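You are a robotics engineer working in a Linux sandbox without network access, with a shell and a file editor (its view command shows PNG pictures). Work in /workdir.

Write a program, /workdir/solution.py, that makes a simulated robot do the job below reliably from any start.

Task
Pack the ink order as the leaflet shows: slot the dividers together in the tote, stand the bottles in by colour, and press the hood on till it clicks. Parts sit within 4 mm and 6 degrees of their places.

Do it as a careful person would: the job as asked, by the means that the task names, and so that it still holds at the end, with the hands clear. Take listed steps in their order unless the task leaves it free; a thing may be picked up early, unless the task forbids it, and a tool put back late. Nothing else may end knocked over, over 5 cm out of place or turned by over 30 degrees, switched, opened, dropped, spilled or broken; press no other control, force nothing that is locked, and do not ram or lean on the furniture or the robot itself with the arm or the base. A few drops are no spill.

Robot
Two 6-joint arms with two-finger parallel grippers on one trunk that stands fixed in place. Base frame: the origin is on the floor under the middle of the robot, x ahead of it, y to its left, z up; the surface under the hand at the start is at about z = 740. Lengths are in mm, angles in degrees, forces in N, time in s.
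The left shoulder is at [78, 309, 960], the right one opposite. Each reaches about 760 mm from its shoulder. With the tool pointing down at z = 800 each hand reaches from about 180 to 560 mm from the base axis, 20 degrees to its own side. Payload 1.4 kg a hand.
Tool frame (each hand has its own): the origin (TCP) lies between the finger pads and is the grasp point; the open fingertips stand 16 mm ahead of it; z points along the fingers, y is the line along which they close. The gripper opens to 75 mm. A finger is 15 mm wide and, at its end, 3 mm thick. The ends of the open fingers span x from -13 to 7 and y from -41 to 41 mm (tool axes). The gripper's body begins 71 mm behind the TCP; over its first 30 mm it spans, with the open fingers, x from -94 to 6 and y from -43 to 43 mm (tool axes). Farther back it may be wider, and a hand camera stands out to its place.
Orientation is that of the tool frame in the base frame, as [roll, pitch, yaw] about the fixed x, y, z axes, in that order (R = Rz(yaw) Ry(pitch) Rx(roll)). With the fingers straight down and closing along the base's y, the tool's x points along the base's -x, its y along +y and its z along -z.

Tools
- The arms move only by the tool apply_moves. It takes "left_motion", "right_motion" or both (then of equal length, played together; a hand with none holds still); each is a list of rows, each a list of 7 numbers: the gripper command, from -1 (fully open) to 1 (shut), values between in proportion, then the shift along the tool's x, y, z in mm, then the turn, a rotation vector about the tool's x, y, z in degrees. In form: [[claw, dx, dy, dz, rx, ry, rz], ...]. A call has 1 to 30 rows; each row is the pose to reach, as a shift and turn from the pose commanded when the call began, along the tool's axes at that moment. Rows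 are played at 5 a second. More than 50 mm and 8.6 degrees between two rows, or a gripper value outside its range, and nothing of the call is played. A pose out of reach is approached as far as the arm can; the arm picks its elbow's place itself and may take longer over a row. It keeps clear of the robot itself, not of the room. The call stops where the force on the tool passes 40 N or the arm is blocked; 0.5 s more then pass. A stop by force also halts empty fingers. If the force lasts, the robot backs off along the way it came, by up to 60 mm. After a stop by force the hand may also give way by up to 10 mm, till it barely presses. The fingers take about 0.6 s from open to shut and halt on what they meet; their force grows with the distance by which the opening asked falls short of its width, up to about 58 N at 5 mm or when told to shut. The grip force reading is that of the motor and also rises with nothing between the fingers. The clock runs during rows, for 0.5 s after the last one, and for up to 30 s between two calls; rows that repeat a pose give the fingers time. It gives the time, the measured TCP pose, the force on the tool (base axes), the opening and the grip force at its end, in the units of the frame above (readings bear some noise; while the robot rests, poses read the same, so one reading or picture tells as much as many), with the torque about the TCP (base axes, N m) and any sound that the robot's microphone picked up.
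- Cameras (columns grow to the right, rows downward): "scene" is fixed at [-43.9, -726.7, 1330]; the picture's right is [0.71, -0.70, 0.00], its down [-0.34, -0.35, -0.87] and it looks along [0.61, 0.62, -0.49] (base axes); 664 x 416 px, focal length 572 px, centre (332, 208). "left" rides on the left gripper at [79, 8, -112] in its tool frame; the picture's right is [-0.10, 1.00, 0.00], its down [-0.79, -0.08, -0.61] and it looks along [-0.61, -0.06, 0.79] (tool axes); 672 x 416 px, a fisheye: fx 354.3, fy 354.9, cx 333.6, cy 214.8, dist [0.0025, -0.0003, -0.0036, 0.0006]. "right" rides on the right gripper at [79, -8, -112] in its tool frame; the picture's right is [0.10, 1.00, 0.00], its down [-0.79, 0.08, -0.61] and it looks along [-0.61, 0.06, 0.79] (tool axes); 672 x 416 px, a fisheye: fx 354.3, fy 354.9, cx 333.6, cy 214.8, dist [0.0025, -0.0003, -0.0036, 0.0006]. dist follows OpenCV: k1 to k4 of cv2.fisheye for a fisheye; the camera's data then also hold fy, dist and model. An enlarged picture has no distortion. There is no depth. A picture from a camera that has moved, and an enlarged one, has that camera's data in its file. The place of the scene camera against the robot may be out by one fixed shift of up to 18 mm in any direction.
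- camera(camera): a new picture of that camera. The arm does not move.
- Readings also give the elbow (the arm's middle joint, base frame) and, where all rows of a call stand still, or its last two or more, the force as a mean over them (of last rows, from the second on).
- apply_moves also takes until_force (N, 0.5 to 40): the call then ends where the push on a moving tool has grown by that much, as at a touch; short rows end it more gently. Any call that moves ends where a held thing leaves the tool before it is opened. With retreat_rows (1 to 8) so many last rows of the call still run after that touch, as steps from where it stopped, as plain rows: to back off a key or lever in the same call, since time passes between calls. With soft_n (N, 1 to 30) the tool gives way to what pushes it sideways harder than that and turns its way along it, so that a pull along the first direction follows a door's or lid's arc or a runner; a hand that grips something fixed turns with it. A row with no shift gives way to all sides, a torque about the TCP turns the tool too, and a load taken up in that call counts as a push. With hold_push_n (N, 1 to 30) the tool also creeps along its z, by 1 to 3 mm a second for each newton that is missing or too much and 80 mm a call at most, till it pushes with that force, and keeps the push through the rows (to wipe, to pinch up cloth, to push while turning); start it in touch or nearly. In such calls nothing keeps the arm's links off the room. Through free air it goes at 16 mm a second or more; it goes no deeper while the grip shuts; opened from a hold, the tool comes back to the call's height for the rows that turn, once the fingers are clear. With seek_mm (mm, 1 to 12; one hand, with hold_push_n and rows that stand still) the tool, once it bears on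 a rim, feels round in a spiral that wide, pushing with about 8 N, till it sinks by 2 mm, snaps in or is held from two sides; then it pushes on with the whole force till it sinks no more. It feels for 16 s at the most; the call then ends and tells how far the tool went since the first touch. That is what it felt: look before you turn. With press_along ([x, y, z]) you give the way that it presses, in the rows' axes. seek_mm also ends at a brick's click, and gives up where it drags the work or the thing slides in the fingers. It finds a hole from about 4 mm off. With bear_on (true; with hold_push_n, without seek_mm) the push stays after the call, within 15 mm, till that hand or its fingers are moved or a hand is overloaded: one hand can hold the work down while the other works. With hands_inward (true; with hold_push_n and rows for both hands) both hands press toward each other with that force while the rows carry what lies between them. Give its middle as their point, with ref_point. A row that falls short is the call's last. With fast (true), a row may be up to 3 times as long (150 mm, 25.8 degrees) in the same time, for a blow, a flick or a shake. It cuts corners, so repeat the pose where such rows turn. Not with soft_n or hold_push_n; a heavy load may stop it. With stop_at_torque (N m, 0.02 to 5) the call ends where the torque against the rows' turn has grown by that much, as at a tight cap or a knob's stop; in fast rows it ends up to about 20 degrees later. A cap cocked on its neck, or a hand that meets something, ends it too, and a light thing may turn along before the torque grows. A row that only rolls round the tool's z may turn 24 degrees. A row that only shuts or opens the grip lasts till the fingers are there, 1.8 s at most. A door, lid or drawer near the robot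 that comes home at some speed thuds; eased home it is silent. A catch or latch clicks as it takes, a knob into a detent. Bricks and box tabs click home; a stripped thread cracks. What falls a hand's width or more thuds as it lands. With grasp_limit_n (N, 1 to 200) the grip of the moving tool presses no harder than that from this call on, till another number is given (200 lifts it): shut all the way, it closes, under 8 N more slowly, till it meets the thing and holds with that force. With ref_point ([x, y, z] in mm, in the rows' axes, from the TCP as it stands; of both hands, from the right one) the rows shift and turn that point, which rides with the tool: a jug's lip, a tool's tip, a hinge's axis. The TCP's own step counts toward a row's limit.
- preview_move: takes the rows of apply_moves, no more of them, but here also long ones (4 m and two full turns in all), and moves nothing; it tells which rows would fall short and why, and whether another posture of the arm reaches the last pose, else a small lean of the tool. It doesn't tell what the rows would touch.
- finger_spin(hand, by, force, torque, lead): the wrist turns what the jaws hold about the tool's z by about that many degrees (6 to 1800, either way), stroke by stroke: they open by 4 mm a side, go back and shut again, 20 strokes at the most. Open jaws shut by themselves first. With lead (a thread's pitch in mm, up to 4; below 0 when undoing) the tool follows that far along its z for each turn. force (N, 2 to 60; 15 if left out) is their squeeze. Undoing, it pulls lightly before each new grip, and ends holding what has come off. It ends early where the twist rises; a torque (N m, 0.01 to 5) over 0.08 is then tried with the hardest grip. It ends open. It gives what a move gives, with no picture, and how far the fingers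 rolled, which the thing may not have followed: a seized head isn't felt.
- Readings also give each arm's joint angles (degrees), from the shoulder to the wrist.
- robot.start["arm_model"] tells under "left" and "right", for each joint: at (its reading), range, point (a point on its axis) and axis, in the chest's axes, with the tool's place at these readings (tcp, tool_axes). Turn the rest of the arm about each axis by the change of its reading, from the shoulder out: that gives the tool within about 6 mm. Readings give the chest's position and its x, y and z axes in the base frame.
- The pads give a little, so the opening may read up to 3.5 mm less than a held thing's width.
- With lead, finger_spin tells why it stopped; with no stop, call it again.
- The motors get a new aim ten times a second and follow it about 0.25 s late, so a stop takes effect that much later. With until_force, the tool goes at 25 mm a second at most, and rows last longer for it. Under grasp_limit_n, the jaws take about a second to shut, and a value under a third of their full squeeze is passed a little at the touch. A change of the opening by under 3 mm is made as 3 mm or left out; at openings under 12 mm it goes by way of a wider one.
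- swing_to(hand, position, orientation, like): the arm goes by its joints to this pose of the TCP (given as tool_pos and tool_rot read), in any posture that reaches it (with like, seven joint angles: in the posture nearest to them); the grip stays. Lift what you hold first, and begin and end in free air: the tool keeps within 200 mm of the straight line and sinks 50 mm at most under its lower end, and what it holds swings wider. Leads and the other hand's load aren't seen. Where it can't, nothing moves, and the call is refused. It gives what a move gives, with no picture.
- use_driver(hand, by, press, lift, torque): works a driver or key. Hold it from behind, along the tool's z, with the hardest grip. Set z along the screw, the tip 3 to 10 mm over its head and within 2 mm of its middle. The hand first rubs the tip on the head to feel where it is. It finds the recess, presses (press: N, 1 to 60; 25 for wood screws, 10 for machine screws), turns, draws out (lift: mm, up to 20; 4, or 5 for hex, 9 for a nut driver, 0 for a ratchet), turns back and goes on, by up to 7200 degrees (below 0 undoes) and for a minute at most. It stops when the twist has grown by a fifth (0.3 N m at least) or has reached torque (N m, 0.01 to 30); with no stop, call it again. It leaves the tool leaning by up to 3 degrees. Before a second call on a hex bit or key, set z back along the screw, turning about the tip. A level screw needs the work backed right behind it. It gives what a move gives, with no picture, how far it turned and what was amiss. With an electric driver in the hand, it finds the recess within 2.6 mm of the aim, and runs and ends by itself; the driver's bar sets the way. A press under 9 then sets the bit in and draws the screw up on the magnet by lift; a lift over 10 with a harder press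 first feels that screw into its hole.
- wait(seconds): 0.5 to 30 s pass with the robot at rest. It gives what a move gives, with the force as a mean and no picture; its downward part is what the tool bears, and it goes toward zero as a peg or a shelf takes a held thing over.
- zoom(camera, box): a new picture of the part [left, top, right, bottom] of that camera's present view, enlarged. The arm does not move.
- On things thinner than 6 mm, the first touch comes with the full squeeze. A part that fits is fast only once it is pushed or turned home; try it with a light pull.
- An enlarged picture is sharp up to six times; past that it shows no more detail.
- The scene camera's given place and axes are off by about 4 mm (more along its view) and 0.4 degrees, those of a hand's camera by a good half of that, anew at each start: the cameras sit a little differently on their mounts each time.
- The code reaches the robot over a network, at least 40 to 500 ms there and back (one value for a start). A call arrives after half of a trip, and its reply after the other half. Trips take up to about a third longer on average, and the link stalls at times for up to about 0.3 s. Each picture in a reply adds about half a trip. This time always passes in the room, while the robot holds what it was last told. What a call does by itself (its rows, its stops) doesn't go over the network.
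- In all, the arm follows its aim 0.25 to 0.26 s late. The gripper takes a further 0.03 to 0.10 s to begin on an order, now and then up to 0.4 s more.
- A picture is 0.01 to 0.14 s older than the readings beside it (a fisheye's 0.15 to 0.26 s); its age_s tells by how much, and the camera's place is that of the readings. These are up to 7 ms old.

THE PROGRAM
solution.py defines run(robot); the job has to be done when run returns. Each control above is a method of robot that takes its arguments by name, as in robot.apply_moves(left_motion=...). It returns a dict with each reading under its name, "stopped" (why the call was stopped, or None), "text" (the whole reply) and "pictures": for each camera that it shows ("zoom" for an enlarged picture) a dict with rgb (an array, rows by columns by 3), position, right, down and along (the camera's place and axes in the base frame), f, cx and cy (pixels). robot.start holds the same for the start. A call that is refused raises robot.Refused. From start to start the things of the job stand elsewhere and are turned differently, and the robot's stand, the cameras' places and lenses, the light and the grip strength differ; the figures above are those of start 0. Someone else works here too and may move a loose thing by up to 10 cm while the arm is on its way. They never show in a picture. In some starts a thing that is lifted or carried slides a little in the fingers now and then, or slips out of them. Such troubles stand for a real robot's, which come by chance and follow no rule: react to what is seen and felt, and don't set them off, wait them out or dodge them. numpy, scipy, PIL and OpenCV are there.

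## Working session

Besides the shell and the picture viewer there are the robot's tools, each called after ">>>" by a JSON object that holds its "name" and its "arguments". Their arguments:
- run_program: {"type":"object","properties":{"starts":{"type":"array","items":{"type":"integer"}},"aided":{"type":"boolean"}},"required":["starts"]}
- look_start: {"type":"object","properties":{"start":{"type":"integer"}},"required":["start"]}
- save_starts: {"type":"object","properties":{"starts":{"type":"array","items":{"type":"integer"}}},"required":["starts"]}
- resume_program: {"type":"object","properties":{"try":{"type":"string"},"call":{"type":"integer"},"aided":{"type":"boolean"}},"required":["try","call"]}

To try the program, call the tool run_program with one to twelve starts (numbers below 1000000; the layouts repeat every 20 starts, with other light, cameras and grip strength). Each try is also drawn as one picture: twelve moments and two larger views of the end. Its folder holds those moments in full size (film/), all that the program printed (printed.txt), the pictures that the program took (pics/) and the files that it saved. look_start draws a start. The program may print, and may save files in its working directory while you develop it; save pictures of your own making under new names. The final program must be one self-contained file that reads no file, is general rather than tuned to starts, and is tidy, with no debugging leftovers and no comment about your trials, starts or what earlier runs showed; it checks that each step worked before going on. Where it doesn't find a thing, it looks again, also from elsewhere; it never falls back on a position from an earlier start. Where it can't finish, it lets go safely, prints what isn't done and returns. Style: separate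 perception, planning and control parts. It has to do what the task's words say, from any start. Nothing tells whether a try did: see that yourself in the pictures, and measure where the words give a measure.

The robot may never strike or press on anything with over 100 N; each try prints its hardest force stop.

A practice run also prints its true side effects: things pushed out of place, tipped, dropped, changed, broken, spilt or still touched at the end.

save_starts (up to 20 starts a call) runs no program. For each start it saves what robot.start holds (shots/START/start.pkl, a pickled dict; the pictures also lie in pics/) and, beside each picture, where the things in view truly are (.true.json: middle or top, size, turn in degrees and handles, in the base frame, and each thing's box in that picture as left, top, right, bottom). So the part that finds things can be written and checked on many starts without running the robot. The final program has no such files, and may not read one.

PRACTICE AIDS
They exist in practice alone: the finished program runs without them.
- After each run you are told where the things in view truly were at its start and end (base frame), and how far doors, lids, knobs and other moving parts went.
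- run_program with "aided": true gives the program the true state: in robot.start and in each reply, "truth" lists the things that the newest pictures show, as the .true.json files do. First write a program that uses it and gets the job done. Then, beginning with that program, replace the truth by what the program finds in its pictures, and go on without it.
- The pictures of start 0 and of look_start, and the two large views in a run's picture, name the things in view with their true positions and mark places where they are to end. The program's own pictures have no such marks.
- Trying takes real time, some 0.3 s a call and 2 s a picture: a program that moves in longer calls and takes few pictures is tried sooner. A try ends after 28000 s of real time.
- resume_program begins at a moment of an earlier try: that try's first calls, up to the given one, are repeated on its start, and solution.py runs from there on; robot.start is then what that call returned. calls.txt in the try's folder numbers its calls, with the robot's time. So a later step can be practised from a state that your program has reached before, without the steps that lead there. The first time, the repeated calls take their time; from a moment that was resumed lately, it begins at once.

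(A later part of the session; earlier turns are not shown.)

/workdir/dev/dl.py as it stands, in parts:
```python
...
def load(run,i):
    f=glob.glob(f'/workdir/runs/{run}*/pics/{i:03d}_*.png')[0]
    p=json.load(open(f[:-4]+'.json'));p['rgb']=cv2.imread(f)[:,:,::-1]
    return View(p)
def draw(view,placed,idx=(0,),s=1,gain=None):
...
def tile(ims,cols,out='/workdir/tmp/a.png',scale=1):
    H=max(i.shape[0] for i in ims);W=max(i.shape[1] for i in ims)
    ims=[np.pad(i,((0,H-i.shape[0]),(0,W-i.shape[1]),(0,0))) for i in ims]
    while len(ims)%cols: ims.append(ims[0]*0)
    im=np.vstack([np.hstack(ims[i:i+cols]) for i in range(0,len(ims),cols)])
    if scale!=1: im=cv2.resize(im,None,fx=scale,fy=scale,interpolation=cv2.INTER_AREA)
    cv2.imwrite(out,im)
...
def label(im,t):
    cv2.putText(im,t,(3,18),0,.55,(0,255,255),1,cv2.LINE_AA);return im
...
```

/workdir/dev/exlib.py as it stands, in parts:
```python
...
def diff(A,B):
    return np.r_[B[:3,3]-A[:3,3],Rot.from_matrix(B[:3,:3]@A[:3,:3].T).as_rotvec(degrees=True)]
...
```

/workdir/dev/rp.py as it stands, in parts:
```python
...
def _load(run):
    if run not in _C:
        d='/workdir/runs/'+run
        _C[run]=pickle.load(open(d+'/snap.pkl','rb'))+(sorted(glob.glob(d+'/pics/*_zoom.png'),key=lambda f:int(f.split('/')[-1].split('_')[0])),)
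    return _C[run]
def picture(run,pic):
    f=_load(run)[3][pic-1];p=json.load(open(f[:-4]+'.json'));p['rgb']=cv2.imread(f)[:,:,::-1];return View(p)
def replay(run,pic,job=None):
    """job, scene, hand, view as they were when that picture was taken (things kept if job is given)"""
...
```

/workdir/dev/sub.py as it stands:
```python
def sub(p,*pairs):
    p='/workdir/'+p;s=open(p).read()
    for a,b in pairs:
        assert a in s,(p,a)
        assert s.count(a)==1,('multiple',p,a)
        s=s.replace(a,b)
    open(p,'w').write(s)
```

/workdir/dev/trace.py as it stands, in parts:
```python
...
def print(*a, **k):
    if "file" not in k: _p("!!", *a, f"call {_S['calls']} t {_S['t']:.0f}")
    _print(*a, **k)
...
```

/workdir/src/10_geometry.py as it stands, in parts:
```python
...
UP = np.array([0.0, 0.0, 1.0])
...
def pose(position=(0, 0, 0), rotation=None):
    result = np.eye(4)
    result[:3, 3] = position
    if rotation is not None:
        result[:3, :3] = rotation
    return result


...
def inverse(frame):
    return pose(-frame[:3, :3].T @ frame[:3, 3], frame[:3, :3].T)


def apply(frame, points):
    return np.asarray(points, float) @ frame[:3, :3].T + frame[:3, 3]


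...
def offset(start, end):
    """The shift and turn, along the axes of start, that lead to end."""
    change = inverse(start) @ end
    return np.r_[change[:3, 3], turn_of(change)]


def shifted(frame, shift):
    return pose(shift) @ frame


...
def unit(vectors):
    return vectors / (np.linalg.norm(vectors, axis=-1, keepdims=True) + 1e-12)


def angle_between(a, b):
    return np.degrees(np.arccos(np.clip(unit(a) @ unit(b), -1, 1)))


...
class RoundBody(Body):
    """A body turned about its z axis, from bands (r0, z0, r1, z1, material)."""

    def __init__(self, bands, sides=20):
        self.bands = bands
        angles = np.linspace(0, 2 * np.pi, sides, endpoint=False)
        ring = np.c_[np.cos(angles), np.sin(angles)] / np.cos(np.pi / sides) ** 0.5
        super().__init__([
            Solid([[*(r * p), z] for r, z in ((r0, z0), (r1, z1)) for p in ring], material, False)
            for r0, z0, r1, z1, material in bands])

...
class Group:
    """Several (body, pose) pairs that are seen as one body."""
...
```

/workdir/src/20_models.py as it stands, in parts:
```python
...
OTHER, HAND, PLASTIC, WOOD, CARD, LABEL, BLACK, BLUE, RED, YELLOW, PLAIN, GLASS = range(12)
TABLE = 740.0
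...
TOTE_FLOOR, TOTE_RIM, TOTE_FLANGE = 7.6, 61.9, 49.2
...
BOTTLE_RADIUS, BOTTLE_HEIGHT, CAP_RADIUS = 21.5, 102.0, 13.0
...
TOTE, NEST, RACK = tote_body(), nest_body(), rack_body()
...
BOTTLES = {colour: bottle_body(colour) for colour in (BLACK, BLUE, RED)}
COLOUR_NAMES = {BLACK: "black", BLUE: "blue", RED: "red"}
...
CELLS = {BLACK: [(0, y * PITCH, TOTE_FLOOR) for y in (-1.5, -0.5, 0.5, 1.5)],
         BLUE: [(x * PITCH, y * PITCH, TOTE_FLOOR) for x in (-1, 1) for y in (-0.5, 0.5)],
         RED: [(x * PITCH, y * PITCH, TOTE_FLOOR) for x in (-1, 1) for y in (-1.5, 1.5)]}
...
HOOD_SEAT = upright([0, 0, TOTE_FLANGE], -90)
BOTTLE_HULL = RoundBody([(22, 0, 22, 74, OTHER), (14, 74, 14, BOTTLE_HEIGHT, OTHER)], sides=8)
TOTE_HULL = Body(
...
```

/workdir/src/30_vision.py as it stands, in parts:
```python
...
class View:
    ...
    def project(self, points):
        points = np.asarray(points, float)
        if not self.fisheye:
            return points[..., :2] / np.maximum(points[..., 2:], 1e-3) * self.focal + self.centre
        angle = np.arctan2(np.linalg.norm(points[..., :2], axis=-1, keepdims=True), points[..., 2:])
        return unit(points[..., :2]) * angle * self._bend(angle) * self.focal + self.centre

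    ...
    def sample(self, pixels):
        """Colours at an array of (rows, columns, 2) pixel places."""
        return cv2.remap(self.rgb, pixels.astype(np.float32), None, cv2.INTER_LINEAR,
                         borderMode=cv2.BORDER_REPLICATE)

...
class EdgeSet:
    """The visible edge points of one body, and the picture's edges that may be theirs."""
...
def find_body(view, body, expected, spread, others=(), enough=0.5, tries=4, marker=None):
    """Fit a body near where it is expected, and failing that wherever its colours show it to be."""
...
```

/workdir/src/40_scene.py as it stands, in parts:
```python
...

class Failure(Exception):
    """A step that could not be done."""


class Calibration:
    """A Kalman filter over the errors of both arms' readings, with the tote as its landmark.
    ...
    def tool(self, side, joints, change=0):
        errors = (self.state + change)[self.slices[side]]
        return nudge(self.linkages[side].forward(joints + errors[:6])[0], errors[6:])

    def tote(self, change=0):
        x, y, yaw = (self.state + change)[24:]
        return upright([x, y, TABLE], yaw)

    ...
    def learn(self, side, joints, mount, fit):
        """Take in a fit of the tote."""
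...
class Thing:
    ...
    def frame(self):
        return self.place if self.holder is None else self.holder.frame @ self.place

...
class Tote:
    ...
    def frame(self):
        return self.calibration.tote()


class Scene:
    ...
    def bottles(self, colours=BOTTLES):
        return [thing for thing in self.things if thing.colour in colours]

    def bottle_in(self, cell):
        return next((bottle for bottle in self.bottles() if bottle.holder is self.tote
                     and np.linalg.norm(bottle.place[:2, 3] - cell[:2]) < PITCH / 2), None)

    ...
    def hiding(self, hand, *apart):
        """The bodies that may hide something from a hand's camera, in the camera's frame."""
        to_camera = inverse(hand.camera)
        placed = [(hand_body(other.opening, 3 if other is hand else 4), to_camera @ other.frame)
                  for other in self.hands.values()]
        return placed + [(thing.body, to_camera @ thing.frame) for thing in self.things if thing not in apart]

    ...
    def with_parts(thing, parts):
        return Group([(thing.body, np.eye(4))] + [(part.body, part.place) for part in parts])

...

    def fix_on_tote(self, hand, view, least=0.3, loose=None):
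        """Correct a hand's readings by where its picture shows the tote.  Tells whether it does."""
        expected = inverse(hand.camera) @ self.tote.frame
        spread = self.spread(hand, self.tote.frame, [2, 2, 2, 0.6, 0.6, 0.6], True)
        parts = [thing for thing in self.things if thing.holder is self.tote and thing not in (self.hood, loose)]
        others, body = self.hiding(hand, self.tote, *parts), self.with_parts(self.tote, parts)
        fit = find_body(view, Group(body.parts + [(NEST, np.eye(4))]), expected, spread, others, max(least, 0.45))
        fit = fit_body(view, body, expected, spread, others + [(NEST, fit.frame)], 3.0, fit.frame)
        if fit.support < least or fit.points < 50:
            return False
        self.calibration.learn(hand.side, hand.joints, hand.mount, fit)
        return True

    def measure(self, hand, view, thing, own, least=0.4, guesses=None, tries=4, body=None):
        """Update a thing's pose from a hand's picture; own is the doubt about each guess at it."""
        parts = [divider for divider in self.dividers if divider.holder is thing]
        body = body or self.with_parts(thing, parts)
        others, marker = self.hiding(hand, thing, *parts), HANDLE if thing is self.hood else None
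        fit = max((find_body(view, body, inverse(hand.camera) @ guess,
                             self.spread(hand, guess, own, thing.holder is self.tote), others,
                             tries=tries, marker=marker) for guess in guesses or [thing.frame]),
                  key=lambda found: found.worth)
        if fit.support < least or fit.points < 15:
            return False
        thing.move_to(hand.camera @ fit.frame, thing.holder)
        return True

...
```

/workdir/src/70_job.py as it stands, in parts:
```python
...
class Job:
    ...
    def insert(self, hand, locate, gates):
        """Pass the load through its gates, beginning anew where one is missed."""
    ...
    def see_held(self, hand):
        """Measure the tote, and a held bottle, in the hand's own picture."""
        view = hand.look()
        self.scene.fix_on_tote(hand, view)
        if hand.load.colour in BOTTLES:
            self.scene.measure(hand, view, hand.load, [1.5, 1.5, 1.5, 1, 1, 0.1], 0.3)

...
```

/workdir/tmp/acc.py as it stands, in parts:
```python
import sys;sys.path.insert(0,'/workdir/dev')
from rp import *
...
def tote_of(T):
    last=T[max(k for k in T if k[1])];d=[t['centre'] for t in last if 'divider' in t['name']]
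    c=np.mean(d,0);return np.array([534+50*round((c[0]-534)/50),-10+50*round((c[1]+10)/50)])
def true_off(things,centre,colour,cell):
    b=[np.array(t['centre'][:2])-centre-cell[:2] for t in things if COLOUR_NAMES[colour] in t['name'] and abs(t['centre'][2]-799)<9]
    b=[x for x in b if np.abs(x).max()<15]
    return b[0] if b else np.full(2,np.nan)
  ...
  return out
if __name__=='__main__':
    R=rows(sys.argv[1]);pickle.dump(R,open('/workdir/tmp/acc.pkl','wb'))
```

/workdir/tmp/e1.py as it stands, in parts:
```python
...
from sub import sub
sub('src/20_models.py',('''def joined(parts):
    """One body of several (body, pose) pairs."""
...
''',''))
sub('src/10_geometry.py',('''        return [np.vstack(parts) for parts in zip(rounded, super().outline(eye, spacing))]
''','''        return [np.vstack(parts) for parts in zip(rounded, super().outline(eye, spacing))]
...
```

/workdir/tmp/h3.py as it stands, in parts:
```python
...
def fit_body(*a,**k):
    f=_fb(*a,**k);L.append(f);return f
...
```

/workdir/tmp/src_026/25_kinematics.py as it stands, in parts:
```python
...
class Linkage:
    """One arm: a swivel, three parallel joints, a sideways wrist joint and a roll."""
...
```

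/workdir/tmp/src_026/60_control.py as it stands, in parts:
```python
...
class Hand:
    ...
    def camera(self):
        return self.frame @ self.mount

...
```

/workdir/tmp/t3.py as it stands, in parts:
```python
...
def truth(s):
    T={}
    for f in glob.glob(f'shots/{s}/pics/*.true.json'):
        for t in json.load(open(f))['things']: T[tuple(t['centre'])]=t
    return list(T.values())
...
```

```bash
cd /workdir && export OMP_NUM_THREADS=1 && cat > tmp/acc2.py <<'E'
import sys;sys.path.insert(0,'/workdir/tmp')
from acc import *
out=[]
for d in sorted(glob.glob(f'/workdir/runs/{sys.argv[1]}_start*')):
    run=d.split('/')[-1];T=pickle.load(open(d+'/truth.pkl','rb'));snaps,start,pics,_=dl_load=sys.modules['rp']._load(run)
    centre=tote_of(T);c=Calibration({s:Linkage(start,s) for s in('left','right')})
    for pic in sorted(snaps)[:-1]:
        side,s=snaps[pic];s2=snaps[pic+1][1]
        held=[t for t in s2['things'] if t[3]==side and t[1] in BOTTLES]
        if not held or not [t for t in s['things'] if t[3]==side] or (pic,True) not in T: continue
        c.state=s2['state'];tool=inverse(c.tote())@c.tool(side,s['hands'][side]['joints']);f=tool@held[0][2];cam=tool@s['hands'][side]['mount']
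        mid=apply(f,[0,0,51])
        if np.abs(mid[:2]).max()>110: continue
        tr=[np.array(t['centre'])-[*centre,TABLE] for t in T[pic,True] if COLOUR_NAMES[held[0][1]] in t['name']];tr=[t for t in tr if np.linalg.norm(t-mid)<15]
        if not tr: continue
        h=unit(tool[:3,2]*[1,1,0]);e=mid-tr[0];ray=unit(mid-cam[:3,3])
        out.append([int(run[-2:]),pic,held[0][1],f[2,3]-TOTE_FLOOR,angle_between(tool[:3,2],-UP),e@h,e@np.cross(UP,h),e[2],e@ray,*offset(pose(),inverse(tool)@f)[:3]])
out=np.array(out);np.save('/workdir/tmp/acc2.npy',out)
def pr(n,m): print(n,m.sum(),'along,left,z,ray',out[m,5:9].mean(0),'sd',out[m,5:9].std(0))
for lo,hi in((-5,3),(3,20),(60,76),(76,90),(90,140)): pr(f'h{lo}-{hi}',(out[:,3]>lo)&(out[:,3]<=hi))
for lo,hi in((10,24),(24,32),(32,42),(42,70)):
    for a,b in((-5,20),(60,140)): pr(f'lean{lo}-{hi} h{a}',(out[:,4]>lo)&(out[:,4]<=hi)&(out[:,3]>a)&(out[:,3]<b))
for k in BOTTLES:
    for a,b in((-5,20),(60,140)): pr(f'col{k} h{a}',(out[:,2]==k)&(out[:,3]>a)&(out[:,3]<b))
for r in np.unique(out[:,0]):
    for a,b in((-5,20),(60,140)): pr(f'run{r} h{a}',(out[:,0]==r)&(out[:,3]>a)&(out[:,3]<b))
E
python tmp/acc2.py 027
```

```text
h-5-3 0 along,left,z,ray [nan nan nan nan] sd [nan nan nan nan]
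h3-20 439 along,left,z,ray [ 2.21  0.24 -1.3   2.58] sd [1.86 0.83 1.2  2.14]
h60-76 316 along,left,z,ray [ 2.02  0.35 -0.8   2.14] sd [1.41 0.86 1.41 1.84]
h76-90 317 along,left,z,ray [ 1.79  0.36 -0.89  2.  ] sd [1.29 0.81 1.11 1.55]
h90-140 133 along,left,z,ray [ 2.25  0.47 -1.04  2.48] sd [1.36 1.   0.92 1.5 ]
lean10-24 h-5 52 along,left,z,ray [ 1.89  0.33 -1.74  2.57] sd [1.79 0.48 1.71 2.4 ]
lean10-24 h60 142 along,left,z,ray [ 1.    0.42 -0.7   1.22] sd [1.1  0.69 1.26 1.53]
lean24-32 h-5 78 along,left,z,ray [ 1.67  0.13 -1.07  1.97] sd [1.18 0.7  0.7  1.28]
lean24-32 h60 206 along,left,z,ray [ 1.72  0.15 -0.87  1.88] sd [1.14 0.82 1.27 1.57]
lean32-42 h-5 197 along,left,z,ray [ 1.86  0.13 -1.13  2.18] sd [1.22 0.72 0.98 1.47]
lean32-42 h60 244 along,left,z,ray [ 2.05  0.49 -0.86  2.19] sd [1.18 0.93 1.14 1.44]
lean42-70 h-5 112 along,left,z,ray [ 3.33  0.46 -1.54  3.7 ] sd [2.61 1.12 1.41 2.92]
lean42-70 h60 174 along,left,z,ray [ 2.91  0.43 -1.06  3.13] sd [1.39 0.9  1.21 1.7 ]
col6 h-5 155 along,left,z,ray [ 1.38  0.03 -0.85  1.62] sd [1.06 0.62 0.74 1.15]
col6 h60 299 along,left,z,ray [ 1.69  0.14 -0.72  1.81] sd [0.87 0.86 0.91 0.97]
col7 h-5 171 along,left,z,ray [ 2.64  0.3  -1.36  2.97] sd [2.21 0.87 1.25 2.49]
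col7 h60 278 along,left,z,ray [ 2.16  0.43 -0.83  2.27] sd [1.56 0.84 1.26 1.9 ]
col8 h-5 113 along,left,z,ray [ 2.69  0.43 -1.82  3.29] sd [1.76 0.94 1.39 2.14]
col8 h60 189 along,left,z,ray [ 2.12  0.67 -1.2   2.49] sd [1.6  0.82 1.5  2.06]
run61.0 h-5 30 along,left,z,ray [ 1.66  0.14 -1.14  2.03] sd [1.42 0.63 0.79 1.54]
run61.0 h60 63 along,left,z,ray [ 1.82  0.37 -0.62  1.83] sd [1.33 0.59 1.19 1.57]
run62.0 h-5 42 along,left,z,ray [ 2.01 -0.35 -1.42  2.46] sd [1.36 0.68 1.05 1.64]
run62.0 h60 65 along,left,z,ray [ 1.94 -0.45 -0.88  2.11] sd [1.26 0.75 1.04 1.55]
run63.0 h-5 37 along,left,z,ray [ 2.12 -0.14 -1.38  2.53] sd [1.46 0.4  0.77 1.58]
run63.0 h60 67 along,left,z,ray [ 1.45  0.37 -1.    1.77] sd [0.98 0.76 0.92 1.14]
run70.0 h-5 35 along,left,z,ray [ 3.17 -0.16 -1.97  3.76] sd [2.56 0.55 1.52 2.88]
run70.0 h60 61 along,left,z,ray [ 2.28  0.08 -1.45  2.73] sd [1.99 0.85 1.54 2.42]
run71.0 h-5 33 along,left,z,ray [ 2.42  0.63 -1.19  2.67] sd [1.38 0.48 1.1  1.72]
run71.0 h60 61 along,left,z,ray [ 2.35  0.79 -0.65  2.25] sd [0.96 0.72 1.19 1.44]
run72.0 h-5 35 along,left,z,ray [ 1.35 -0.18 -0.88  1.61] sd [0.89 0.56 0.93 1.16]
run72.0 h60 59 along,left,z,ray [ 1.55  0.36 -0.82  1.74] sd [1.09 0.95 1.   1.4 ]
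run73.0 h-5 37 along,left,z,ray [ 2.83  0.21 -2.09  3.52] sd [1.82 0.48 1.56 2.31]
run73.0 h60 65 along,left,z,ray [ 1.89  0.13 -1.75  2.62] sd [1.48 0.79 1.49 2.04]
run74.0 h-5 48 along,left,z,ray [ 1.54 -0.04 -0.95  1.79] sd [1.36 0.53 0.99 1.62]
run74.0 h60 58 along,left,z,ray [ 1.93 -0.05 -0.95  2.11] sd [1.26 0.47 1.1  1.6 ]
run75.0 h-5 38 along,left,z,ray [ 2.95  1.1  -1.06  3.13] sd [1.51 1.03 0.79 1.59]
run75.0 h60 59 along,left,z,ray [ 2.42  1.56 -0.86  2.58] sd [1.8  0.93 0.96 1.85]
run76.0 h-5 31 along,left,z,ray [ 3.64  0.59 -1.8   4.07] sd [3.31 1.04 1.89 3.84]
run76.0 h60 60 along,left,z,ray [ 2.19  0.32 -1.02  2.4 ] sd [1.71 0.76 1.48 2.18]
run78.0 h-5 38 along,left,z,ray [ 1.76  1.08 -1.06  2.08] sd [1.14 0.52 0.87 1.36]
run78.0 h60 49 along,left,z,ray [ 2.03  0.85 -0.67  2.06] sd [0.85 0.68 0.66 0.95]
run79.0 h-5 35 along,left,z,ray [ 1.36  0.13 -0.76  1.63] sd [1.44 0.91 0.7  1.47]
run79.0 h60 99 along,left,z,ray [ 1.86  0.34 -0.19  1.76] sd [0.88 0.44 0.89 1.08]/workdir/tmp/acc2.py:19: RuntimeWarning: Mean of empty slice.
  def pr(n,m): print(n,m.sum(),'along,left,z,ray',out[m,5:9].mean(0),'sd',out[m,5:9].std(0))
numpy/_core/_methods.py:136: RuntimeWarning: invalid value encountered in divide
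  ret = um.true_divide(
numpy/_core/_methods.py:222: RuntimeWarning: Degrees of freedom <= 0 for slice
  ret = _var(a, axis=axis, dtype=dtype, out=out, ddof=ddof,
numpy/_core/_methods.py:180: RuntimeWarning: invalid value encountered in divide
  arrmean = um.true_divide(arrmean, div, out=arrmean,
numpy/_core/_methods.py:211: RuntimeWarning: invalid value encountered in divide
  ret = um.true_divide(
```

```bash
cd /workdir && export OMP_NUM_THREADS=1 && sed -n 40,70p dev/dl.py; cat > tmp/k1.py <<'E'
import sys;sys.path.insert(0,'/workdir/tmp')
from acc import *
import dl
A=np.load('/workdir/tmp/acc2.npy');A=A[(A[:,3]>74)][::9]
rowsum={}
res=[]
for r in A:
    job,sc,h,v=replay('027_start%d'%r[0],int(r[1]));b=h.load;exp=inverse(h.camera)@b.frame;oth=sc.hiding(h,b);S=np.diag([3,3,3,2,2,.1])**2
    f=fit_body(v,b.body,exp,S,oth);f=fit_body(v,b.body,f.frame,S,oth,3.0)
    rgb=v.rgb.copy();o=[]
    for g in (2.2,):
        v.rgb=(255*(rgb/255)**g).astype(np.float32);f2=fit_body(v,b.body,f.frame,S,oth,3.0) if 0 else None
    v.rgb=rgb
    # residuals by model feature, outward positive
    e=EdgeSet(v,[(b.body,f.frame),*oth],0,1.5,2.0);gap=e.places;w=e.merits*np.exp(-.5*(gap/1.5)**2);k=w.argmax(1);i=np.arange(len(k));g=gap[i,k];ok=w[i,k]>.2
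    P=e.points;rad=np.hypot(P[:,0],P[:,1]);out=np.c_[P[:,:2]/rad[:,None],0*rad];pix=lambda Q:v.project(apply(f.frame,Q))
    dr=((pix(P+.1*out)-e.pixels)*e.across).sum(1)/.1;dz=((pix(P+.1*UP)-e.pixels)*e.across).sum(1)/.1
    # edge position in linear light
    st=np.arange(-5,5.01,.25);prof=v.sample((e.pixels+g[:,None]*e.across)[:,None]+st[:,None]*e.across[:,None]).mean(2)
    def mid(p):
        d=np.abs(np.diff(p,axis=1))**2;return (d*(st[1:]+st[:-1])/2).sum(1)/(d.sum(1)+1e-9)
    sh=mid((prof/255)**2.2)-mid(prof/255)
    for j in np.flatnonzero(ok): res.append((r[2],rad[j],P[j,2],g[j],dr[j],dz[j],sh[j],np.sign(prof[j,-1]-prof[j,0])*np.sign(dr[j])))
res=np.array(res);np.save('/workdir/tmp/k1.npy',res)
rings=[0,24.4,49.6,68,82,102]
for z in rings:
    m=(np.abs(res[:,2]-z)<.01);J=res[m][:,4:6]
    if m.sum()>5: print('ring',z,m.sum(),'dr,dz',np.linalg.lstsq(J,res[m,3],rcond=None)[0],'lin',np.linalg.lstsq(J,res[m,3]+res[m,6],rcond=None)[0])
for a,b in zip(rings,rings[1:]):
  for pol in(1,-1):
    m=(res[:,2]>a+.01)&(res[:,2]<b-.01)&(res[:,7]==pol)
    if m.sum()>5: print('side',a,b,'outside brighter' if pol>0 else 'outside darker',m.sum(),'dr %.3f'%np.mean(res[m,3]/res[m,4]),'lin %.3f'%np.mean((res[m,3]+res[m,6])/res[m,4]))
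E
python tmp/k1.py
```

```text
                dO=[]
                for b in Bs:
                    o=b.outline(eye,2.0001)[0];d=o[cKDTree(o).query(O)[1]]-O;d[np.linalg.norm(d,axis=1)>.01]=0;dO.append(d*1000)
            else:
                corners=lambda b:np.vstack([s.corners for s in b.solids]);C=corners(B);E=[];o=0
                for s in B.solids:
                    for e in s.edges: E.append([o+np.argmin(np.abs(s.corners-p).sum(1)) for p in e])
                    o+=len(s.corners)
                E=np.array(E);A=C[E[:,0]];D=C[E[:,1]]-A;dC=[(corners(b)-C)*1000 for b in Bs]
            for v in vs:
                e=EdgeSet(v,[(B,T),*oth],0,3.5 if it<iters/2 else 1.2,2.0001)
                if len(e.points)<10: continue
                gaps,w=e.pull(T,1.5 if it<iters/3 else .6 if it<iters*2/3 else .25);now=e.moved(T);p0=e.points.copy()
                if isinstance(B,RoundBody):
                    j=cKDTree(O).query(p0)[1];dP=[d[j] for d in dO]
                else:
                    lam=np.clip(((p0[:,None]-A)*D).sum(2)/(D*D).sum(1),0,1);d=np.linalg.norm(A+lam[...,None]*D-p0[:,None],axis=2);j=d.argmin(1);l=lam[np.arange(len(j)),j][:,None]
                    dP=[(1-l)*d[E[j,0]]+l*d[E[j,1]] for d in dC]
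                J=np.zeros((n,len(gaps)))
                for ki in range(len(keys)):
                    e.points=p0+.01*dP[ki];J[ki]=(e.moved(T)-now)/.01
                e.points=p0
                J[len(keys)+6*gi:len(keys)+6*gi+6]=np.array([e.moved(nudge(T,.01*x))-now for x in np.eye(6)])/.01
                H+=(J*w)@J.T;g+=J@(w*gaps)
        x=np.linalg.solve(H+np.diag([.5]*len(keys)+[0]*6*len(groups)),g)
        for k,d in zip(keys,x): P[k]+=d
        for i,G in enumerate(groups): G[1]=nudge(G[1],x[len(keys)+6*i:len(keys)+6*i+6])
        if verbose and it>=iters-2: print({k:round(float(v),2) for k,v in P.items()})
    return P
def multi(view,body,T,spread,oth=(),n=12,reach=10,seed=0):
    rng=np.random.default_rng(seed)
ring 0 1634 dr,dz [0.03 0.24] lin [-0.11  0.2 ]
ring 24.4 3074 dr,dz [0.35 0.41] lin [0.16 0.42]
ring 49.6 3344 dr,dz [ 0.02 -0.02] lin [ 0.1  -0.15]
ring 68 1707 dr,dz [-0.14 -0.04] lin [-0.12  0.14]
ring 82 730 dr,dz [-0.21 -0.02] lin [-0.03 -0.06]
ring 102 679 dr,dz [-0.18 -0.03] lin [-0.15  0.12]
side 0 24.4 outside brighter 191 dr 0.092 lin 0.210
side 0 24.4 outside darker 353 dr 0.192 lin -0.103
side 24.4 49.6 outside brighter 145 dr 0.177 lin 0.293
side 24.4 49.6 outside darker 516 dr 0.195 lin -0.069
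side 49.6 68 outside brighter 400 dr -0.104 lin 0.063
side 49.6 68 outside darker 128 dr 0.115 lin -0.018
side 68 82 outside brighter 150 dr -0.340 lin -0.132
side 68 82 outside darker 21 dr 0.159 lin 0.001
side 82 102 outside brighter 10 dr -0.319 lin -0.155
```

```bash
cd /workdir && export OMP_NUM_THREADS=1 && cat > tmp/k2.py <<'E'
import sys;sys.path.insert(0,'/workdir/tmp')
from acc import *
def fix(self, hand, view, mode, loose, truemap=None):
        expected = inverse(hand.camera) @ self.tote.frame
        spread = self.spread(hand, self.tote.frame, [2, 2, 2, 0.6, 0.6, 0.6], True)
        parts = [t for t in self.things if t.holder is self.tote and t is not self.hood]
        others = self.hiding(hand, self.tote, *parts)
        fit = find_body(view, Group(self.with_parts(self.tote, parts).parts + [(NEST, np.eye(4))]), expected, spread, others, .45,tries=1)
        rigid=[p for p in parts if p is not loose and (mode=='all' or mode=='div' and p in self.dividers)]
        fit = fit_body(view, self.with_parts(self.tote, rigid), expected, spread, others + [(NEST, fit.frame)]+[(p.body,fit.frame@p.place) for p in parts if p not in rigid], 3.0, fit.frame)
        self.calibration.learn(hand.side, hand.joints, hand.mount, fit)
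        return fit
def stand(sc,h,v,b,z=.2):
    exp=inverse(h.camera)@b.frame;S=np.diag([2.5,2.5,z,.2,.2,.1])**2
    f=find_body(v,b.body,exp,S,sc.hiding(h,b),tries=1)
    return (inverse(sc.tote.frame)@h.camera@f.frame)[:2,3],f
if __name__=='__main__':
  R=pickle.load(open('/workdir/tmp/acc.pkl','rb'));R=[r for r in R if np.isfinite(r['t2']).all()][int(sys.argv[1])::2]
  for r in R:
    for k in(0,1):
      for mode in('all','div','tote'):
        job,sc,h,v=replay(r['run'],r['pic']+k);b=sc.bottle_in(r['cell']);b.place=pose([*r['cell'],TOTE_FLOOR])
        ft=fix(sc,h,v,mode,b);p,f=stand(sc,h,v,b)
        r[f'{mode}{k}']=p-r['cell'];r[f'{mode}{k}s']=(f.support,f.points,ft.support,ft.points)
  pickle.dump(R,open(f'/workdir/tmp/k2_{sys.argv[1]}.pkl','wb'))
E
cat > tmp/k2s.py <<'E'
import pickle,numpy as np,sys
np.set_printoptions(precision=2,suppress=True,linewidth=170)
R=sum([pickle.load(open(f'/workdir/tmp/k2_{k}.pkl','rb')) for k in'01'],[])
A=lambda k:np.array([r[k] for r in R]);H=A('head');L=H[:,::-1]*[-1,1]
def st(n,v): 
    w=np.c_[(v*H).sum(1),(v*L).sum(1)];e=np.linalg.norm(v,axis=1);print(f'{n:12s} along/left mean',np.nanmean(w,0),'sd',np.nanstd(w,0),' pct',np.nanpercentile(e,[50,90,97,100]))
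st('s1',A('s1')-A('t1'));st('s2',A('s2')-A('t1'))
for k in R[0]:
    if k+'s' in R[0]: st(k,A(k)-A('t1'));print('     ',np.percentile(A(k+'s'),[0,5,50],axis=0).T.ravel())
E
(timeout 570 python tmp/k2.py 0 & timeout 570 python tmp/k2.py 1; wait); python tmp/k2s.py
```

```text
s1           along/left mean [1.73 0.29] sd [1.22 1.02]  pct [1.83 3.61 4.51 5.83]
s2           along/left mean [1.18 0.21] sd [0.86 0.77]  pct [1.22 2.62 3.63 4.39]
all0         along/left mean [0.92 0.27] sd [1.   1.06]  pct [1.11 2.87 4.03 5.29]
      [  0.     0.06   0.38   2.    19.65  48.     0.33   0.39   0.54 292.   402.25 671.  ]
div0         along/left mean [0.98 0.26] sd [1.04 1.09]  pct [1.14 3.06 4.25 4.91]
      [  0.     0.08   0.38   2.    19.    48.     0.39   0.46   0.58 196.   263.3  554.  ]
tote0        along/left mean [0.92 0.19] sd [0.97 1.04]  pct [1.1  2.91 3.94 4.65]
      [  0.     0.07   0.39   2.    19.    48.     0.     0.36   0.65   2.    33.55 260.5 ]
all1         along/left mean [0.36 0.28] sd [0.93 0.68]  pct [0.79 2.04 2.68 3.74]
      [  0.18   0.26   0.49  33.    40.55  58.     0.32   0.38   0.53 398.   473.4  855.5 ]
div1         along/left mean [0.37 0.23] sd [0.9  0.68]  pct [0.79 2.02 2.56 3.52]
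      [  0.15   0.27   0.49  33.    39.55  58.     0.35   0.44   0.58 184.   242.55 671.  ]
tote1        along/left mean [0.31 0.05] sd [0.73 0.62]  pct [0.76 1.56 2.   3.28]
      [  0.2    0.27   0.5   34.    40.    57.     0.34   0.55   0.67  20.    49.75 243.5 ]
```

```bash
cd /workdir && export OMP_NUM_THREADS=1 && cat > tmp/e4.py <<'E'
import sys;sys.path.insert(0,'/workdir/dev')
from sub import sub
s=open('/workdir/src/40_scene.py').read()
a=s.index('    def fix_on_tote');b=s.index('    def measure')
s=s[:a]+'''    def fix_on_tote(self, hand, view, least=0.3, loose=None):
        """Correct a hand's readings by where its picture shows the tote.  Tells whether it does.

        What stands in the tote helps to find it, but has some play, so its own edges have the last word.
        """
        parts = [thing for thing in self.things if thing.holder is self.tote and thing not in (self.hood, loose)]
        others = self.hiding(hand, self.tote, *parts)
        whole = Group([(TOTE, np.eye(4)), (NEST, np.eye(4)), *((part.body, part.place) for part in parts)])
        rough = find_body(view, whole, inverse(hand.camera) @ self.tote.frame,
                          self.spread(hand, self.tote.frame, [2, 2, 2, 0.6, 0.6, 0.6], True), others, max(least, 0.4))
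        if rough.support < least or rough.points < 50:
            return False
        others += [(body, rough.frame @ place) for body, place in whole.parts[1:]]
        fit = fit_body(view, TOTE, rough.frame, rough.doubt + np.diag(PLAY) ** 2, others, 4.0)
        self.calibration.learn(hand.side, hand.joints, hand.mount, fit)
        return True

'''+s[b:]
s=s.replace('''class Failure(Exception):''','''PLAY = np.array([1.5, 1.5, 1.0, 0.5, 0.5, 0.5])     # how far a fit of the tote's contents may mislead


class Failure(Exception):''')
open('/workdir/src/40_scene.py','w').write(s)
E
python tmp/e4.py; cat > tmp/k3.py <<'E'
# sequence replay of the looks with a held bottle
import sys;sys.path.insert(0,'/workdir/tmp')
from acc import *
import dl,os
A=np.load('/workdir/tmp/acc2.npy');out=[];part=int(sys.argv[1]);exec(os.environ.get('X',''),vars(dl))
eps=[];
for r in A:
    if eps and eps[-1][-1][0]==r[0] and eps[-1][-1][1]==r[1]-1: eps[-1].append(r)
    else: eps.append([r])
for ep in eps[part::int(os.environ.get('N',4))]:
    run='027_start%d'%ep[0][0];T=pickle.load(open(f'/workdir/runs/{run}/truth.pkl','rb'));centre=tote_of(T);snaps=sys.modules['rp']._load(run)[0]
    job,sc,h,v=replay(run,int(ep[0][1]));b=h.load
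    for o in sc.bottles():
        if o.holder is sc.tote:
            cell=np.array(min(CELLS[o.colour],key=lambda c:np.linalg.norm(c-o.place[:3,3])));t=true_off(T[int(ep[0][1]),True],centre,o.colour,cell)
            if np.isfinite(t).all(): o.place=pose(cell+[*t,0])
    for r in ep:
        pic=int(r[1]);vars(h).update(snaps[pic][1]['hands'][h.side]);v=picture(run,pic);h.look=lambda:v
        job.see_held(h)
        tool=inverse(sc.tote.frame)@h.frame;f=tool@b.place;mid=apply(f,[0,0,51]);cam=tool@h.mount
        tr=min([np.array(t['centre'])-[*centre,TABLE] for t in T[pic,True] if COLOUR_NAMES[b.colour] in t['name']],key=lambda t:np.linalg.norm(t-mid))
        hd=unit(tool[:3,2]*[1,1,0]);e=mid-tr;ray=unit(mid-cam[:3,3])
        out.append([*r[:5],e@hd,e@np.cross(UP,hd),e[2],e@ray,*r[5:9]])
np.save(f'/workdir/tmp/k3_{part}.npy',np.array(out))
E
cat > tmp/k3s.py <<'E'
import numpy as np
np.set_printoptions(precision=2,suppress=True,linewidth=170)
out=np.vstack([np.load(f'/workdir/tmp/k3_{k}.npy') for k in(0,1)])
def pr(n,m): print(f'{n:16s}',m.sum(),'new',out[m,5:9].mean(0),'sd',out[m,5:9].std(0),'  old',out[m,9:13].mean(0),'sd',out[m,9:13].std(0))
for lo,hi in((3,20),(60,76),(76,90),(90,140)): pr(f'h{lo}-{hi}',(out[:,3]>lo)&(out[:,3]<=hi))
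for lo,hi in((10,30),(30,42),(42,70)):
    for a,b in((-5,20),(60,140)): pr(f'lean{lo}-{hi} h{a}',(out[:,4]>lo)&(out[:,4]<=hi)&(out[:,3]>a)&(out[:,3]<b))
for k in (6,7,8):
    for a,b in((-5,20),(60,140)): pr(f'col{k} h{a}',(out[:,2]==k)&(out[:,3]>a)&(out[:,3]<b))
E
(timeout 570 python tmp/k3.py 0 & timeout 570 python tmp/k3.py 1; wait); python tmp/k3s.py
```

```text
h3-20            218 new [ 1.98  0.02 -1.21  2.33] sd [1.61 0.64 1.1  1.87]   old [ 2.38  0.27 -1.41  2.79] sd [1.76 0.84 1.18 2.01]
h60-76           163 new [ 1.67  0.07 -0.8   1.87] sd [1.17 0.58 1.43 1.63]   old [ 2.07  0.5  -0.83  2.23] sd [1.39 0.84 1.44 1.77]
h76-90           167 new [ 1.55  0.16 -0.84  1.78] sd [1.12 0.58 1.05 1.41]   old [ 1.75  0.34 -0.93  2.  ] sd [1.35 0.83 1.07 1.55]
h90-140          67 new [ 1.85  0.21 -0.98  2.1 ] sd [1.03 0.68 0.93 1.24]   old [ 2.23  0.6  -1.08  2.5 ] sd [1.27 1.05 0.97 1.41]
lean10-30 h-5    51 new [ 2.26  0.06 -1.94  2.98] sd [1.5  0.55 1.29 1.9 ]   old [ 2.1   0.16 -1.83  2.79] sd [1.66 0.61 1.44 2.12]
lean10-30 h60    112 new [ 1.36  0.14 -1.12  1.76] sd [0.92 0.54 1.28 1.49]   old [ 1.19  0.24 -1.01  1.58] sd [1.14 0.76 1.08 1.43]
lean30-42 h-5    105 new [ 1.55  0.07 -0.87  1.77] sd [1.22 0.56 0.77 1.4 ]   old [ 2.04  0.28 -1.21  2.37] sd [1.12 0.64 0.91 1.34]
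lean30-42 h60    186 new [ 1.46  0.19 -0.66  1.58] sd [0.93 0.61 1.1  1.22]   old [ 1.96  0.49 -0.77  2.06] sd [1.01 0.93 1.15 1.26]
lean42-70 h-5    62 new [ 2.47 -0.07 -1.19  2.75] sd [2.03 0.8  1.1  2.22]   old [ 3.17  0.35 -1.39  3.49] sd [2.37 1.2  1.24 2.59]
lean42-70 h60    99 new [ 2.34  0.01 -0.88  2.53] sd [1.39 0.63 1.25 1.71]   old [ 2.84  0.6  -1.07  3.09] sd [1.63 0.86 1.46 2.03]
col6 h-5         81 new [ 1.16 -0.05 -0.81  1.41] sd [1.21 0.59 0.69 1.28]   old [ 1.61  0.1  -0.99  1.9 ] sd [1.01 0.63 0.82 1.11]
col6 h60         167 new [ 1.32  0.12 -0.65  1.48] sd [0.66 0.57 0.89 0.86]   old [ 1.7   0.23 -0.76  1.87] sd [0.84 0.83 0.93 0.97]
col7 h-5         80 new [ 2.51  0.14 -1.42  2.91] sd [1.66 0.61 1.05 1.87]   old [ 2.68  0.32 -1.41  3.05] sd [2.02 0.69 1.1  2.22]
col7 h60         141 new [ 1.95  0.2  -0.98  2.18] sd [1.35 0.64 1.16 1.61]   old [ 2.27  0.52 -0.91  2.43] sd [1.62 0.9  1.35 1.95]
col8 h-5         57 new [ 2.4  -0.03 -1.48  2.83] sd [1.57 0.71 1.43 2.04]   old [ 3.04  0.44 -1.99  3.69] sd [1.81 1.17 1.44 2.18]
col8 h60         89 new [ 1.8   0.04 -1.01  2.11] sd [1.29 0.58 1.66 1.94]   old [ 1.97  0.73 -1.21  2.38] sd [1.59 0.84 1.42 1.94]
```

```bash
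cd /workdir && export OMP_NUM_THREADS=1 && python - <<'E'
import numpy as np
np.set_printoptions(precision=1,suppress=True,linewidth=170)
out=np.vstack([np.load(f'/workdir/tmp/k3_{k}.npy') for k in(0,1)])
eps=[]
for r in out:
    if eps and eps[-1][-1][0]==r[0] and eps[-1][-1][1]==r[1]-1: eps[-1].append(r)
    else: eps.append([r])
for e in sorted(eps,key=lambda e:-np.mean([r[8] for r in e]))[:14]+sorted(eps,key=lambda e:np.mean([r[8] for r in e]))[:6]:
    e=np.array(e);print(int(e[0,0]),int(e[0,1]),'col',int(e[0,2]),'lean%.0f'%e[0,4],'ray',e[:,8],'h',e[:,3].round().astype(int))
E
```

```text
73 228 col 8 lean20 ray [4.5 5.3 6.9 6.5 6.2 9.  8.2 8.  7.  5.7 3.8] h [111  76  76  70  67   6   6   6   8   9  10]
62 272 col 8 lean35 ray [3.4 4.4 5.1 7.1 7.4 7.6 7.2] h [114  75  74  76  65  13   6]
70 136 col 7 lean44 ray [5.4 5.3 5.5 5.6 5.6 5.2 5.1 5.5 5.6 5.4 6.1 7.6 7.6 7.2 6.8 6.6 6.  5.6 5.6] h [102  72  71  75  74  73  73  79  77  73  69   9   9   9   9   7   7   3   3]
75 133 col 7 lean44 ray [6.  5.3 5.  5.6 5.4 4.6 5.9 6.2 5.5] h [107  76  76  78  78  65   5   4   5]
71 209 col 8 lean21 ray [3.9 5.3 5.1 5.9 6.7 5.2 6.3] h [118  76  76  73  66   7   5]
61 130 col 7 lean47 ray [4.2 4.4 3.9 4.3 4.2 4.4 4.2 2.8 4.4 5.6 5.7] h [112  79  78  83  76  80  79  67   7   8   9]
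72 166 col 7 lean22 ray [2.1 3.1 3.3 3.6 3.5 3.9 3.8 4.3 4.8 4.3] h [114  76  76  77  78  78  80  67   9   4]
71 197 col 8 lean49 ray [4.7 5.6 2.3 2.6 2.6 2.6 2.5] h [109  78  69   7   7   7   3]
74 179 col 7 lean49 ray [3.8 2.7 2.  2.1 2.9 3.5 4.  3.5 3.7] h [111  79  79  67   9   6   6   7   6]
78 112 col 6 lean32 ray [2.8 2.9 2.4 3.1 2.9 2.7 3.6 3.5] h [114  76  77  79  64  10   4   4]
70 199 col 8 lean54 ray [2.9 3.5 2.3 3.3 2.8] h [110  79  65   8   9]
73 179 col 7 lean47 ray [3.6 4.2 4.  2.7 2.8 3.6 1.2 1.5 1.6] h [111  75  78  79  63   7   4   5   6]
71 140 col 7 lean39 ray [2.9 2.8 1.7 1.8 2.1 2.7 2.9 3.4] h [110  79  64   5   5   5   5   6]
71 92 col 6 lean34 ray [ 2.2  2.8  3.2  3.6  3.7  3.5  3.9  3.2  3.3  1.9  1.1  0.4 -0. ] h [116  74  76  74  74  75  75  73  67   8   4   4   4]
76 239 col 8 lean34 ray [ 1.   0.3  0.  -0.2 -1.2] h [110  76  76  77  67]
70 187 col 7 lean36 ray [ 0.7  0.4 -0.  -0.2  0.9] h [111  75  64   7   9]
61 89 col 6 lean42 ray [ 1.8  0.9  1.2  1.1 -0.4 -0.6  0.4] h [114  83  74  63   6   7   4]
79 74 col 6 lean46 ray [ 2.   0.1  0.7  1.4  0.7  1.4  1.7  1.7  1.   1.3  1.1  1.   0.9  1.3  0.3 -0.2 -0.4 -1.6] h [103  73  73  76  79  80  70  70  70  76  78  78  79  65   6   7   7   8]
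70 73 col 6 lean41 ray [ 1.1  0.7  0.5  2.2  0.9  1.7  0.9  1.3  0.5  0.4 -0.1 -0.1  0.4] h [105  74  72  72  80  76  76  66   7   4   5   5   7]
61 216 col 8 lean34 ray [ 1.6  1.5  0.8  0.2 -0.6  0.1  1.3  1.5  1.1] h [110  74  76  78  67   6   6   6   6]
```

```bash
cd /workdir && export OMP_NUM_THREADS=1 && cat > tmp/k4.py <<'E'
import sys;sys.path.insert(0,'/workdir/tmp')
from acc import *
ims=[]
for a in sys.argv[1:]:
    s,pic=a.split(':');run='027_start'+s;pic=int(pic)
    job,sc,h,v=replay(run,pic);b=h.load;h.look=lambda:v;p0=b.place.copy();job.see_held(h)
    exp=inverse(h.camera)@b.frame;oth=sc.hiding(h,b);S=np.diag([5,5,5,2,2,.1])**2;ray=unit(apply(exp,[0,0,51]))
    fs=[fit_body(v,b.body,exp,S,oth,3.0,shifted(exp,d*ray)) for d in(-9,-6,-3,0,3)]
    print(a,'step',offset(p0,b.place),*[f'| {(apply(f.frame,[0,0,51])-apply(exp,[0,0,51]))@ray:.1f} s{f.support:.2f} tilt{offset(exp,f.frame)[3:5].round(1)}' for f in fs])
    im=draw(v,[(b.body,exp),*oth],s=3);c=(v.project(apply(exp,[0,0,55]))*3).astype(int);ims.append(label(im[max(c[1]-420,0):c[1]+420,max(c[0]-240,0):c[0]+240].copy(),a))
tile(ims,4,scale=.9)
E
python tmp/k4.py 73:229 70:137 75:134 71:210
```

```text
73:229 step [ 0.43 -0.03 -0.79 -0.06  0.09 -0.02] | 1.9 s0.64 tilt[-0.   0.2] | 2.3 s0.64 tilt[0.  0.2] | 2.2 s0.64 tilt[0.  0.2] | 2.2 s0.64 tilt[0.  0.2] | 1.9 s0.63 tilt[-0.   0.2]
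70:137 step [ 0.37  0.16 -0.38  0.24  0.15  0.02] | -0.2 s0.66 tilt[0.1 0. ] | -0.3 s0.68 tilt[ 0. -0.] | 0.1 s0.67 tilt[0. 0.] | 0.1 s0.67 tilt[0.  0.1] | 0.0 s0.68 tilt[0. 0.]
75:134 step [-0.06 -0.12 -0.03 -0.11  0.04 -0.01] | -3.2 s0.58 tilt[ 0.1 -1.3] | -0.1 s0.57 tilt[-0. -0.] | -0.0 s0.57 tilt[ 0. -0.] | -0.0 s0.57 tilt[-0. -0.] | 0.0 s0.58 tilt[-0. -0.]
71:210 step [-0.24  0.21 -0.07  0.02  0.27 -0.02] | 0.8 s0.54 tilt[0.1 0.2] | -0.1 s0.52 tilt[-0.2 -0. ] | 1.1 s0.53 tilt[0.1 0.3] | 1.8 s0.53 tilt[0.3 0.4] | 1.9 s0.53 tilt[0.3 0.4]
```

View /workdir/tmp/a.png

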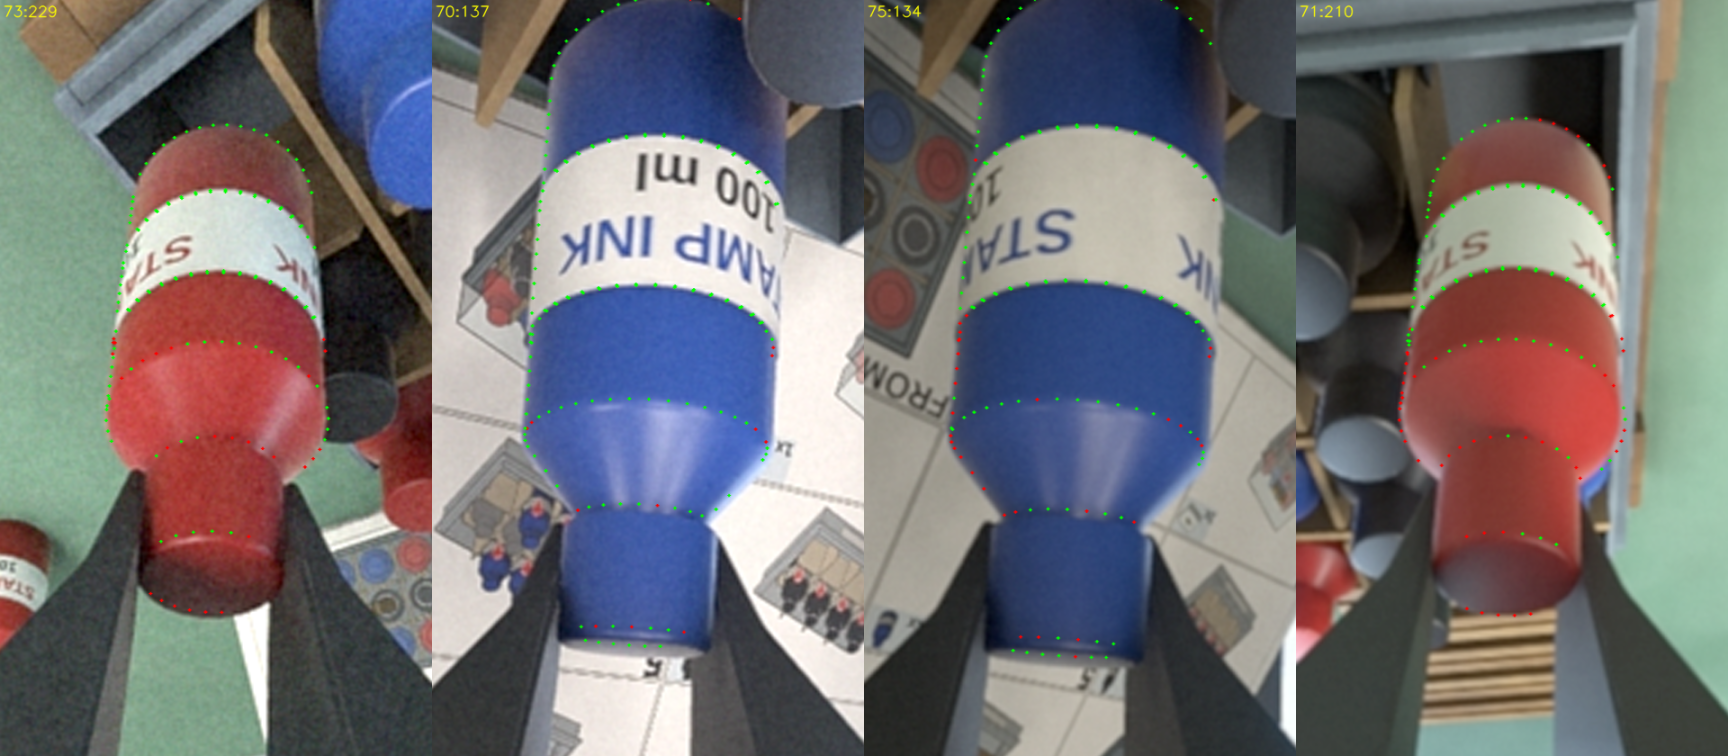

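```bash
cd /workdir && export OMP_NUM_THREADS=1 && cat > tmp/e5.py <<'E'
import sys;sys.path.insert(0,'/workdir/dev')
from sub import sub
sub('src/10_geometry.py',("sides=20):","sides=24):"),("np.c_[np.cos(angles), np.sin(angles)] / np.cos(np.pi / sides) ** 0.5","np.c_[np.cos(angles), np.sin(angles)]"))
sub('src/20_models.py',("RoundBody([(22, 0, 22, 74, OTHER), (14, 74, 14, BOTTLE_HEIGHT, OTHER)], sides=8)","RoundBody([(23, 0, 23, 74, OTHER), (14.5, 74, 14.5, BOTTLE_HEIGHT, OTHER)], sides=8)"))
E
python tmp/e5.py; (timeout 570 python tmp/k3.py 0 & timeout 570 python tmp/k3.py 1; wait); python tmp/k3s.py
```

```text
h3-20            218 new [ 1.71  0.1  -1.04  2.02] sd [1.85 0.61 1.21 2.14]   old [ 2.38  0.27 -1.41  2.79] sd [1.76 0.84 1.18 2.01]
h60-76           163 new [ 1.37  0.13 -0.52  1.47] sd [1.25 0.58 1.6  1.85]   old [ 2.07  0.5  -0.83  2.23] sd [1.39 0.84 1.44 1.77]
h76-90           167 new [ 1.22  0.22 -0.48  1.29] sd [1.23 0.59 1.24 1.65]   old [ 1.75  0.34 -0.93  2.  ] sd [1.35 0.83 1.07 1.55]
h90-140          67 new [ 1.59  0.25 -0.75  1.77] sd [1.14 0.66 1.1  1.46]   old [ 2.23  0.6  -1.08  2.5 ] sd [1.27 1.05 0.97 1.41]
lean10-30 h-5    51 new [ 2.05  0.12 -1.74  2.69] sd [1.69 0.59 1.52 2.19]   old [ 2.1   0.16 -1.83  2.79] sd [1.66 0.61 1.44 2.12]
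lean10-30 h60    112 new [ 1.03  0.17 -0.68  1.22] sd [1.26 0.55 1.74 2.08]   old [ 1.19  0.24 -1.01  1.58] sd [1.14 0.76 1.08 1.43]
lean30-42 h-5    105 new [ 1.12  0.1  -0.66  1.29] sd [1.26 0.52 0.84 1.45]   old [ 2.04  0.28 -1.21  2.37] sd [1.12 0.64 0.91 1.34]
lean30-42 h60    186 new [ 1.21  0.23 -0.42  1.24] sd [1.08 0.62 1.24 1.45]   old [ 1.96  0.49 -0.77  2.06] sd [1.01 0.93 1.15 1.26]
lean42-70 h-5    62 new [ 2.44  0.08 -1.11  2.7 ] sd [2.4  0.76 1.17 2.61]   old [ 3.17  0.35 -1.39  3.49] sd [2.37 1.2  1.24 2.59]
lean42-70 h60    99 new [ 1.95  0.12 -0.62  2.07] sd [1.27 0.62 1.14 1.56]   old [ 2.84  0.6  -1.07  3.09] sd [1.63 0.86 1.46 2.03]
col6 h-5         81 new [ 0.81 -0.01 -0.66  1.04] sd [1.25 0.6  0.68 1.32]   old [ 1.61  0.1  -0.99  1.9 ] sd [1.01 0.63 0.82 1.11]
col6 h60         167 new [ 1.14  0.19 -0.46  1.22] sd [0.64 0.56 0.86 0.83]   old [ 1.7   0.23 -0.76  1.87] sd [0.84 0.83 0.93 0.97]
col7 h-5         80 new [ 2.37  0.24 -1.28  2.71] sd [2.01 0.6  1.17 2.26]   old [ 2.68  0.32 -1.41  3.05] sd [2.02 0.69 1.1  2.22]
col7 h60         141 new [ 1.53  0.27 -0.56  1.6 ] sd [1.37 0.65 1.28 1.74]   old [ 2.27  0.52 -0.91  2.43] sd [1.62 0.9  1.35 1.95]
col8 h-5         57 new [ 2.07  0.06 -1.27  2.43] sd [1.82 0.6  1.63 2.37]   old [ 3.04  0.44 -1.99  3.69] sd [1.81 1.17 1.44 2.18]
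col8 h60         89 new [ 1.44  0.05 -0.67  1.62] sd [1.69 0.58 2.13 2.62]   old [ 1.97  0.73 -1.21  2.38] sd [1.59 0.84 1.42 1.94]
```

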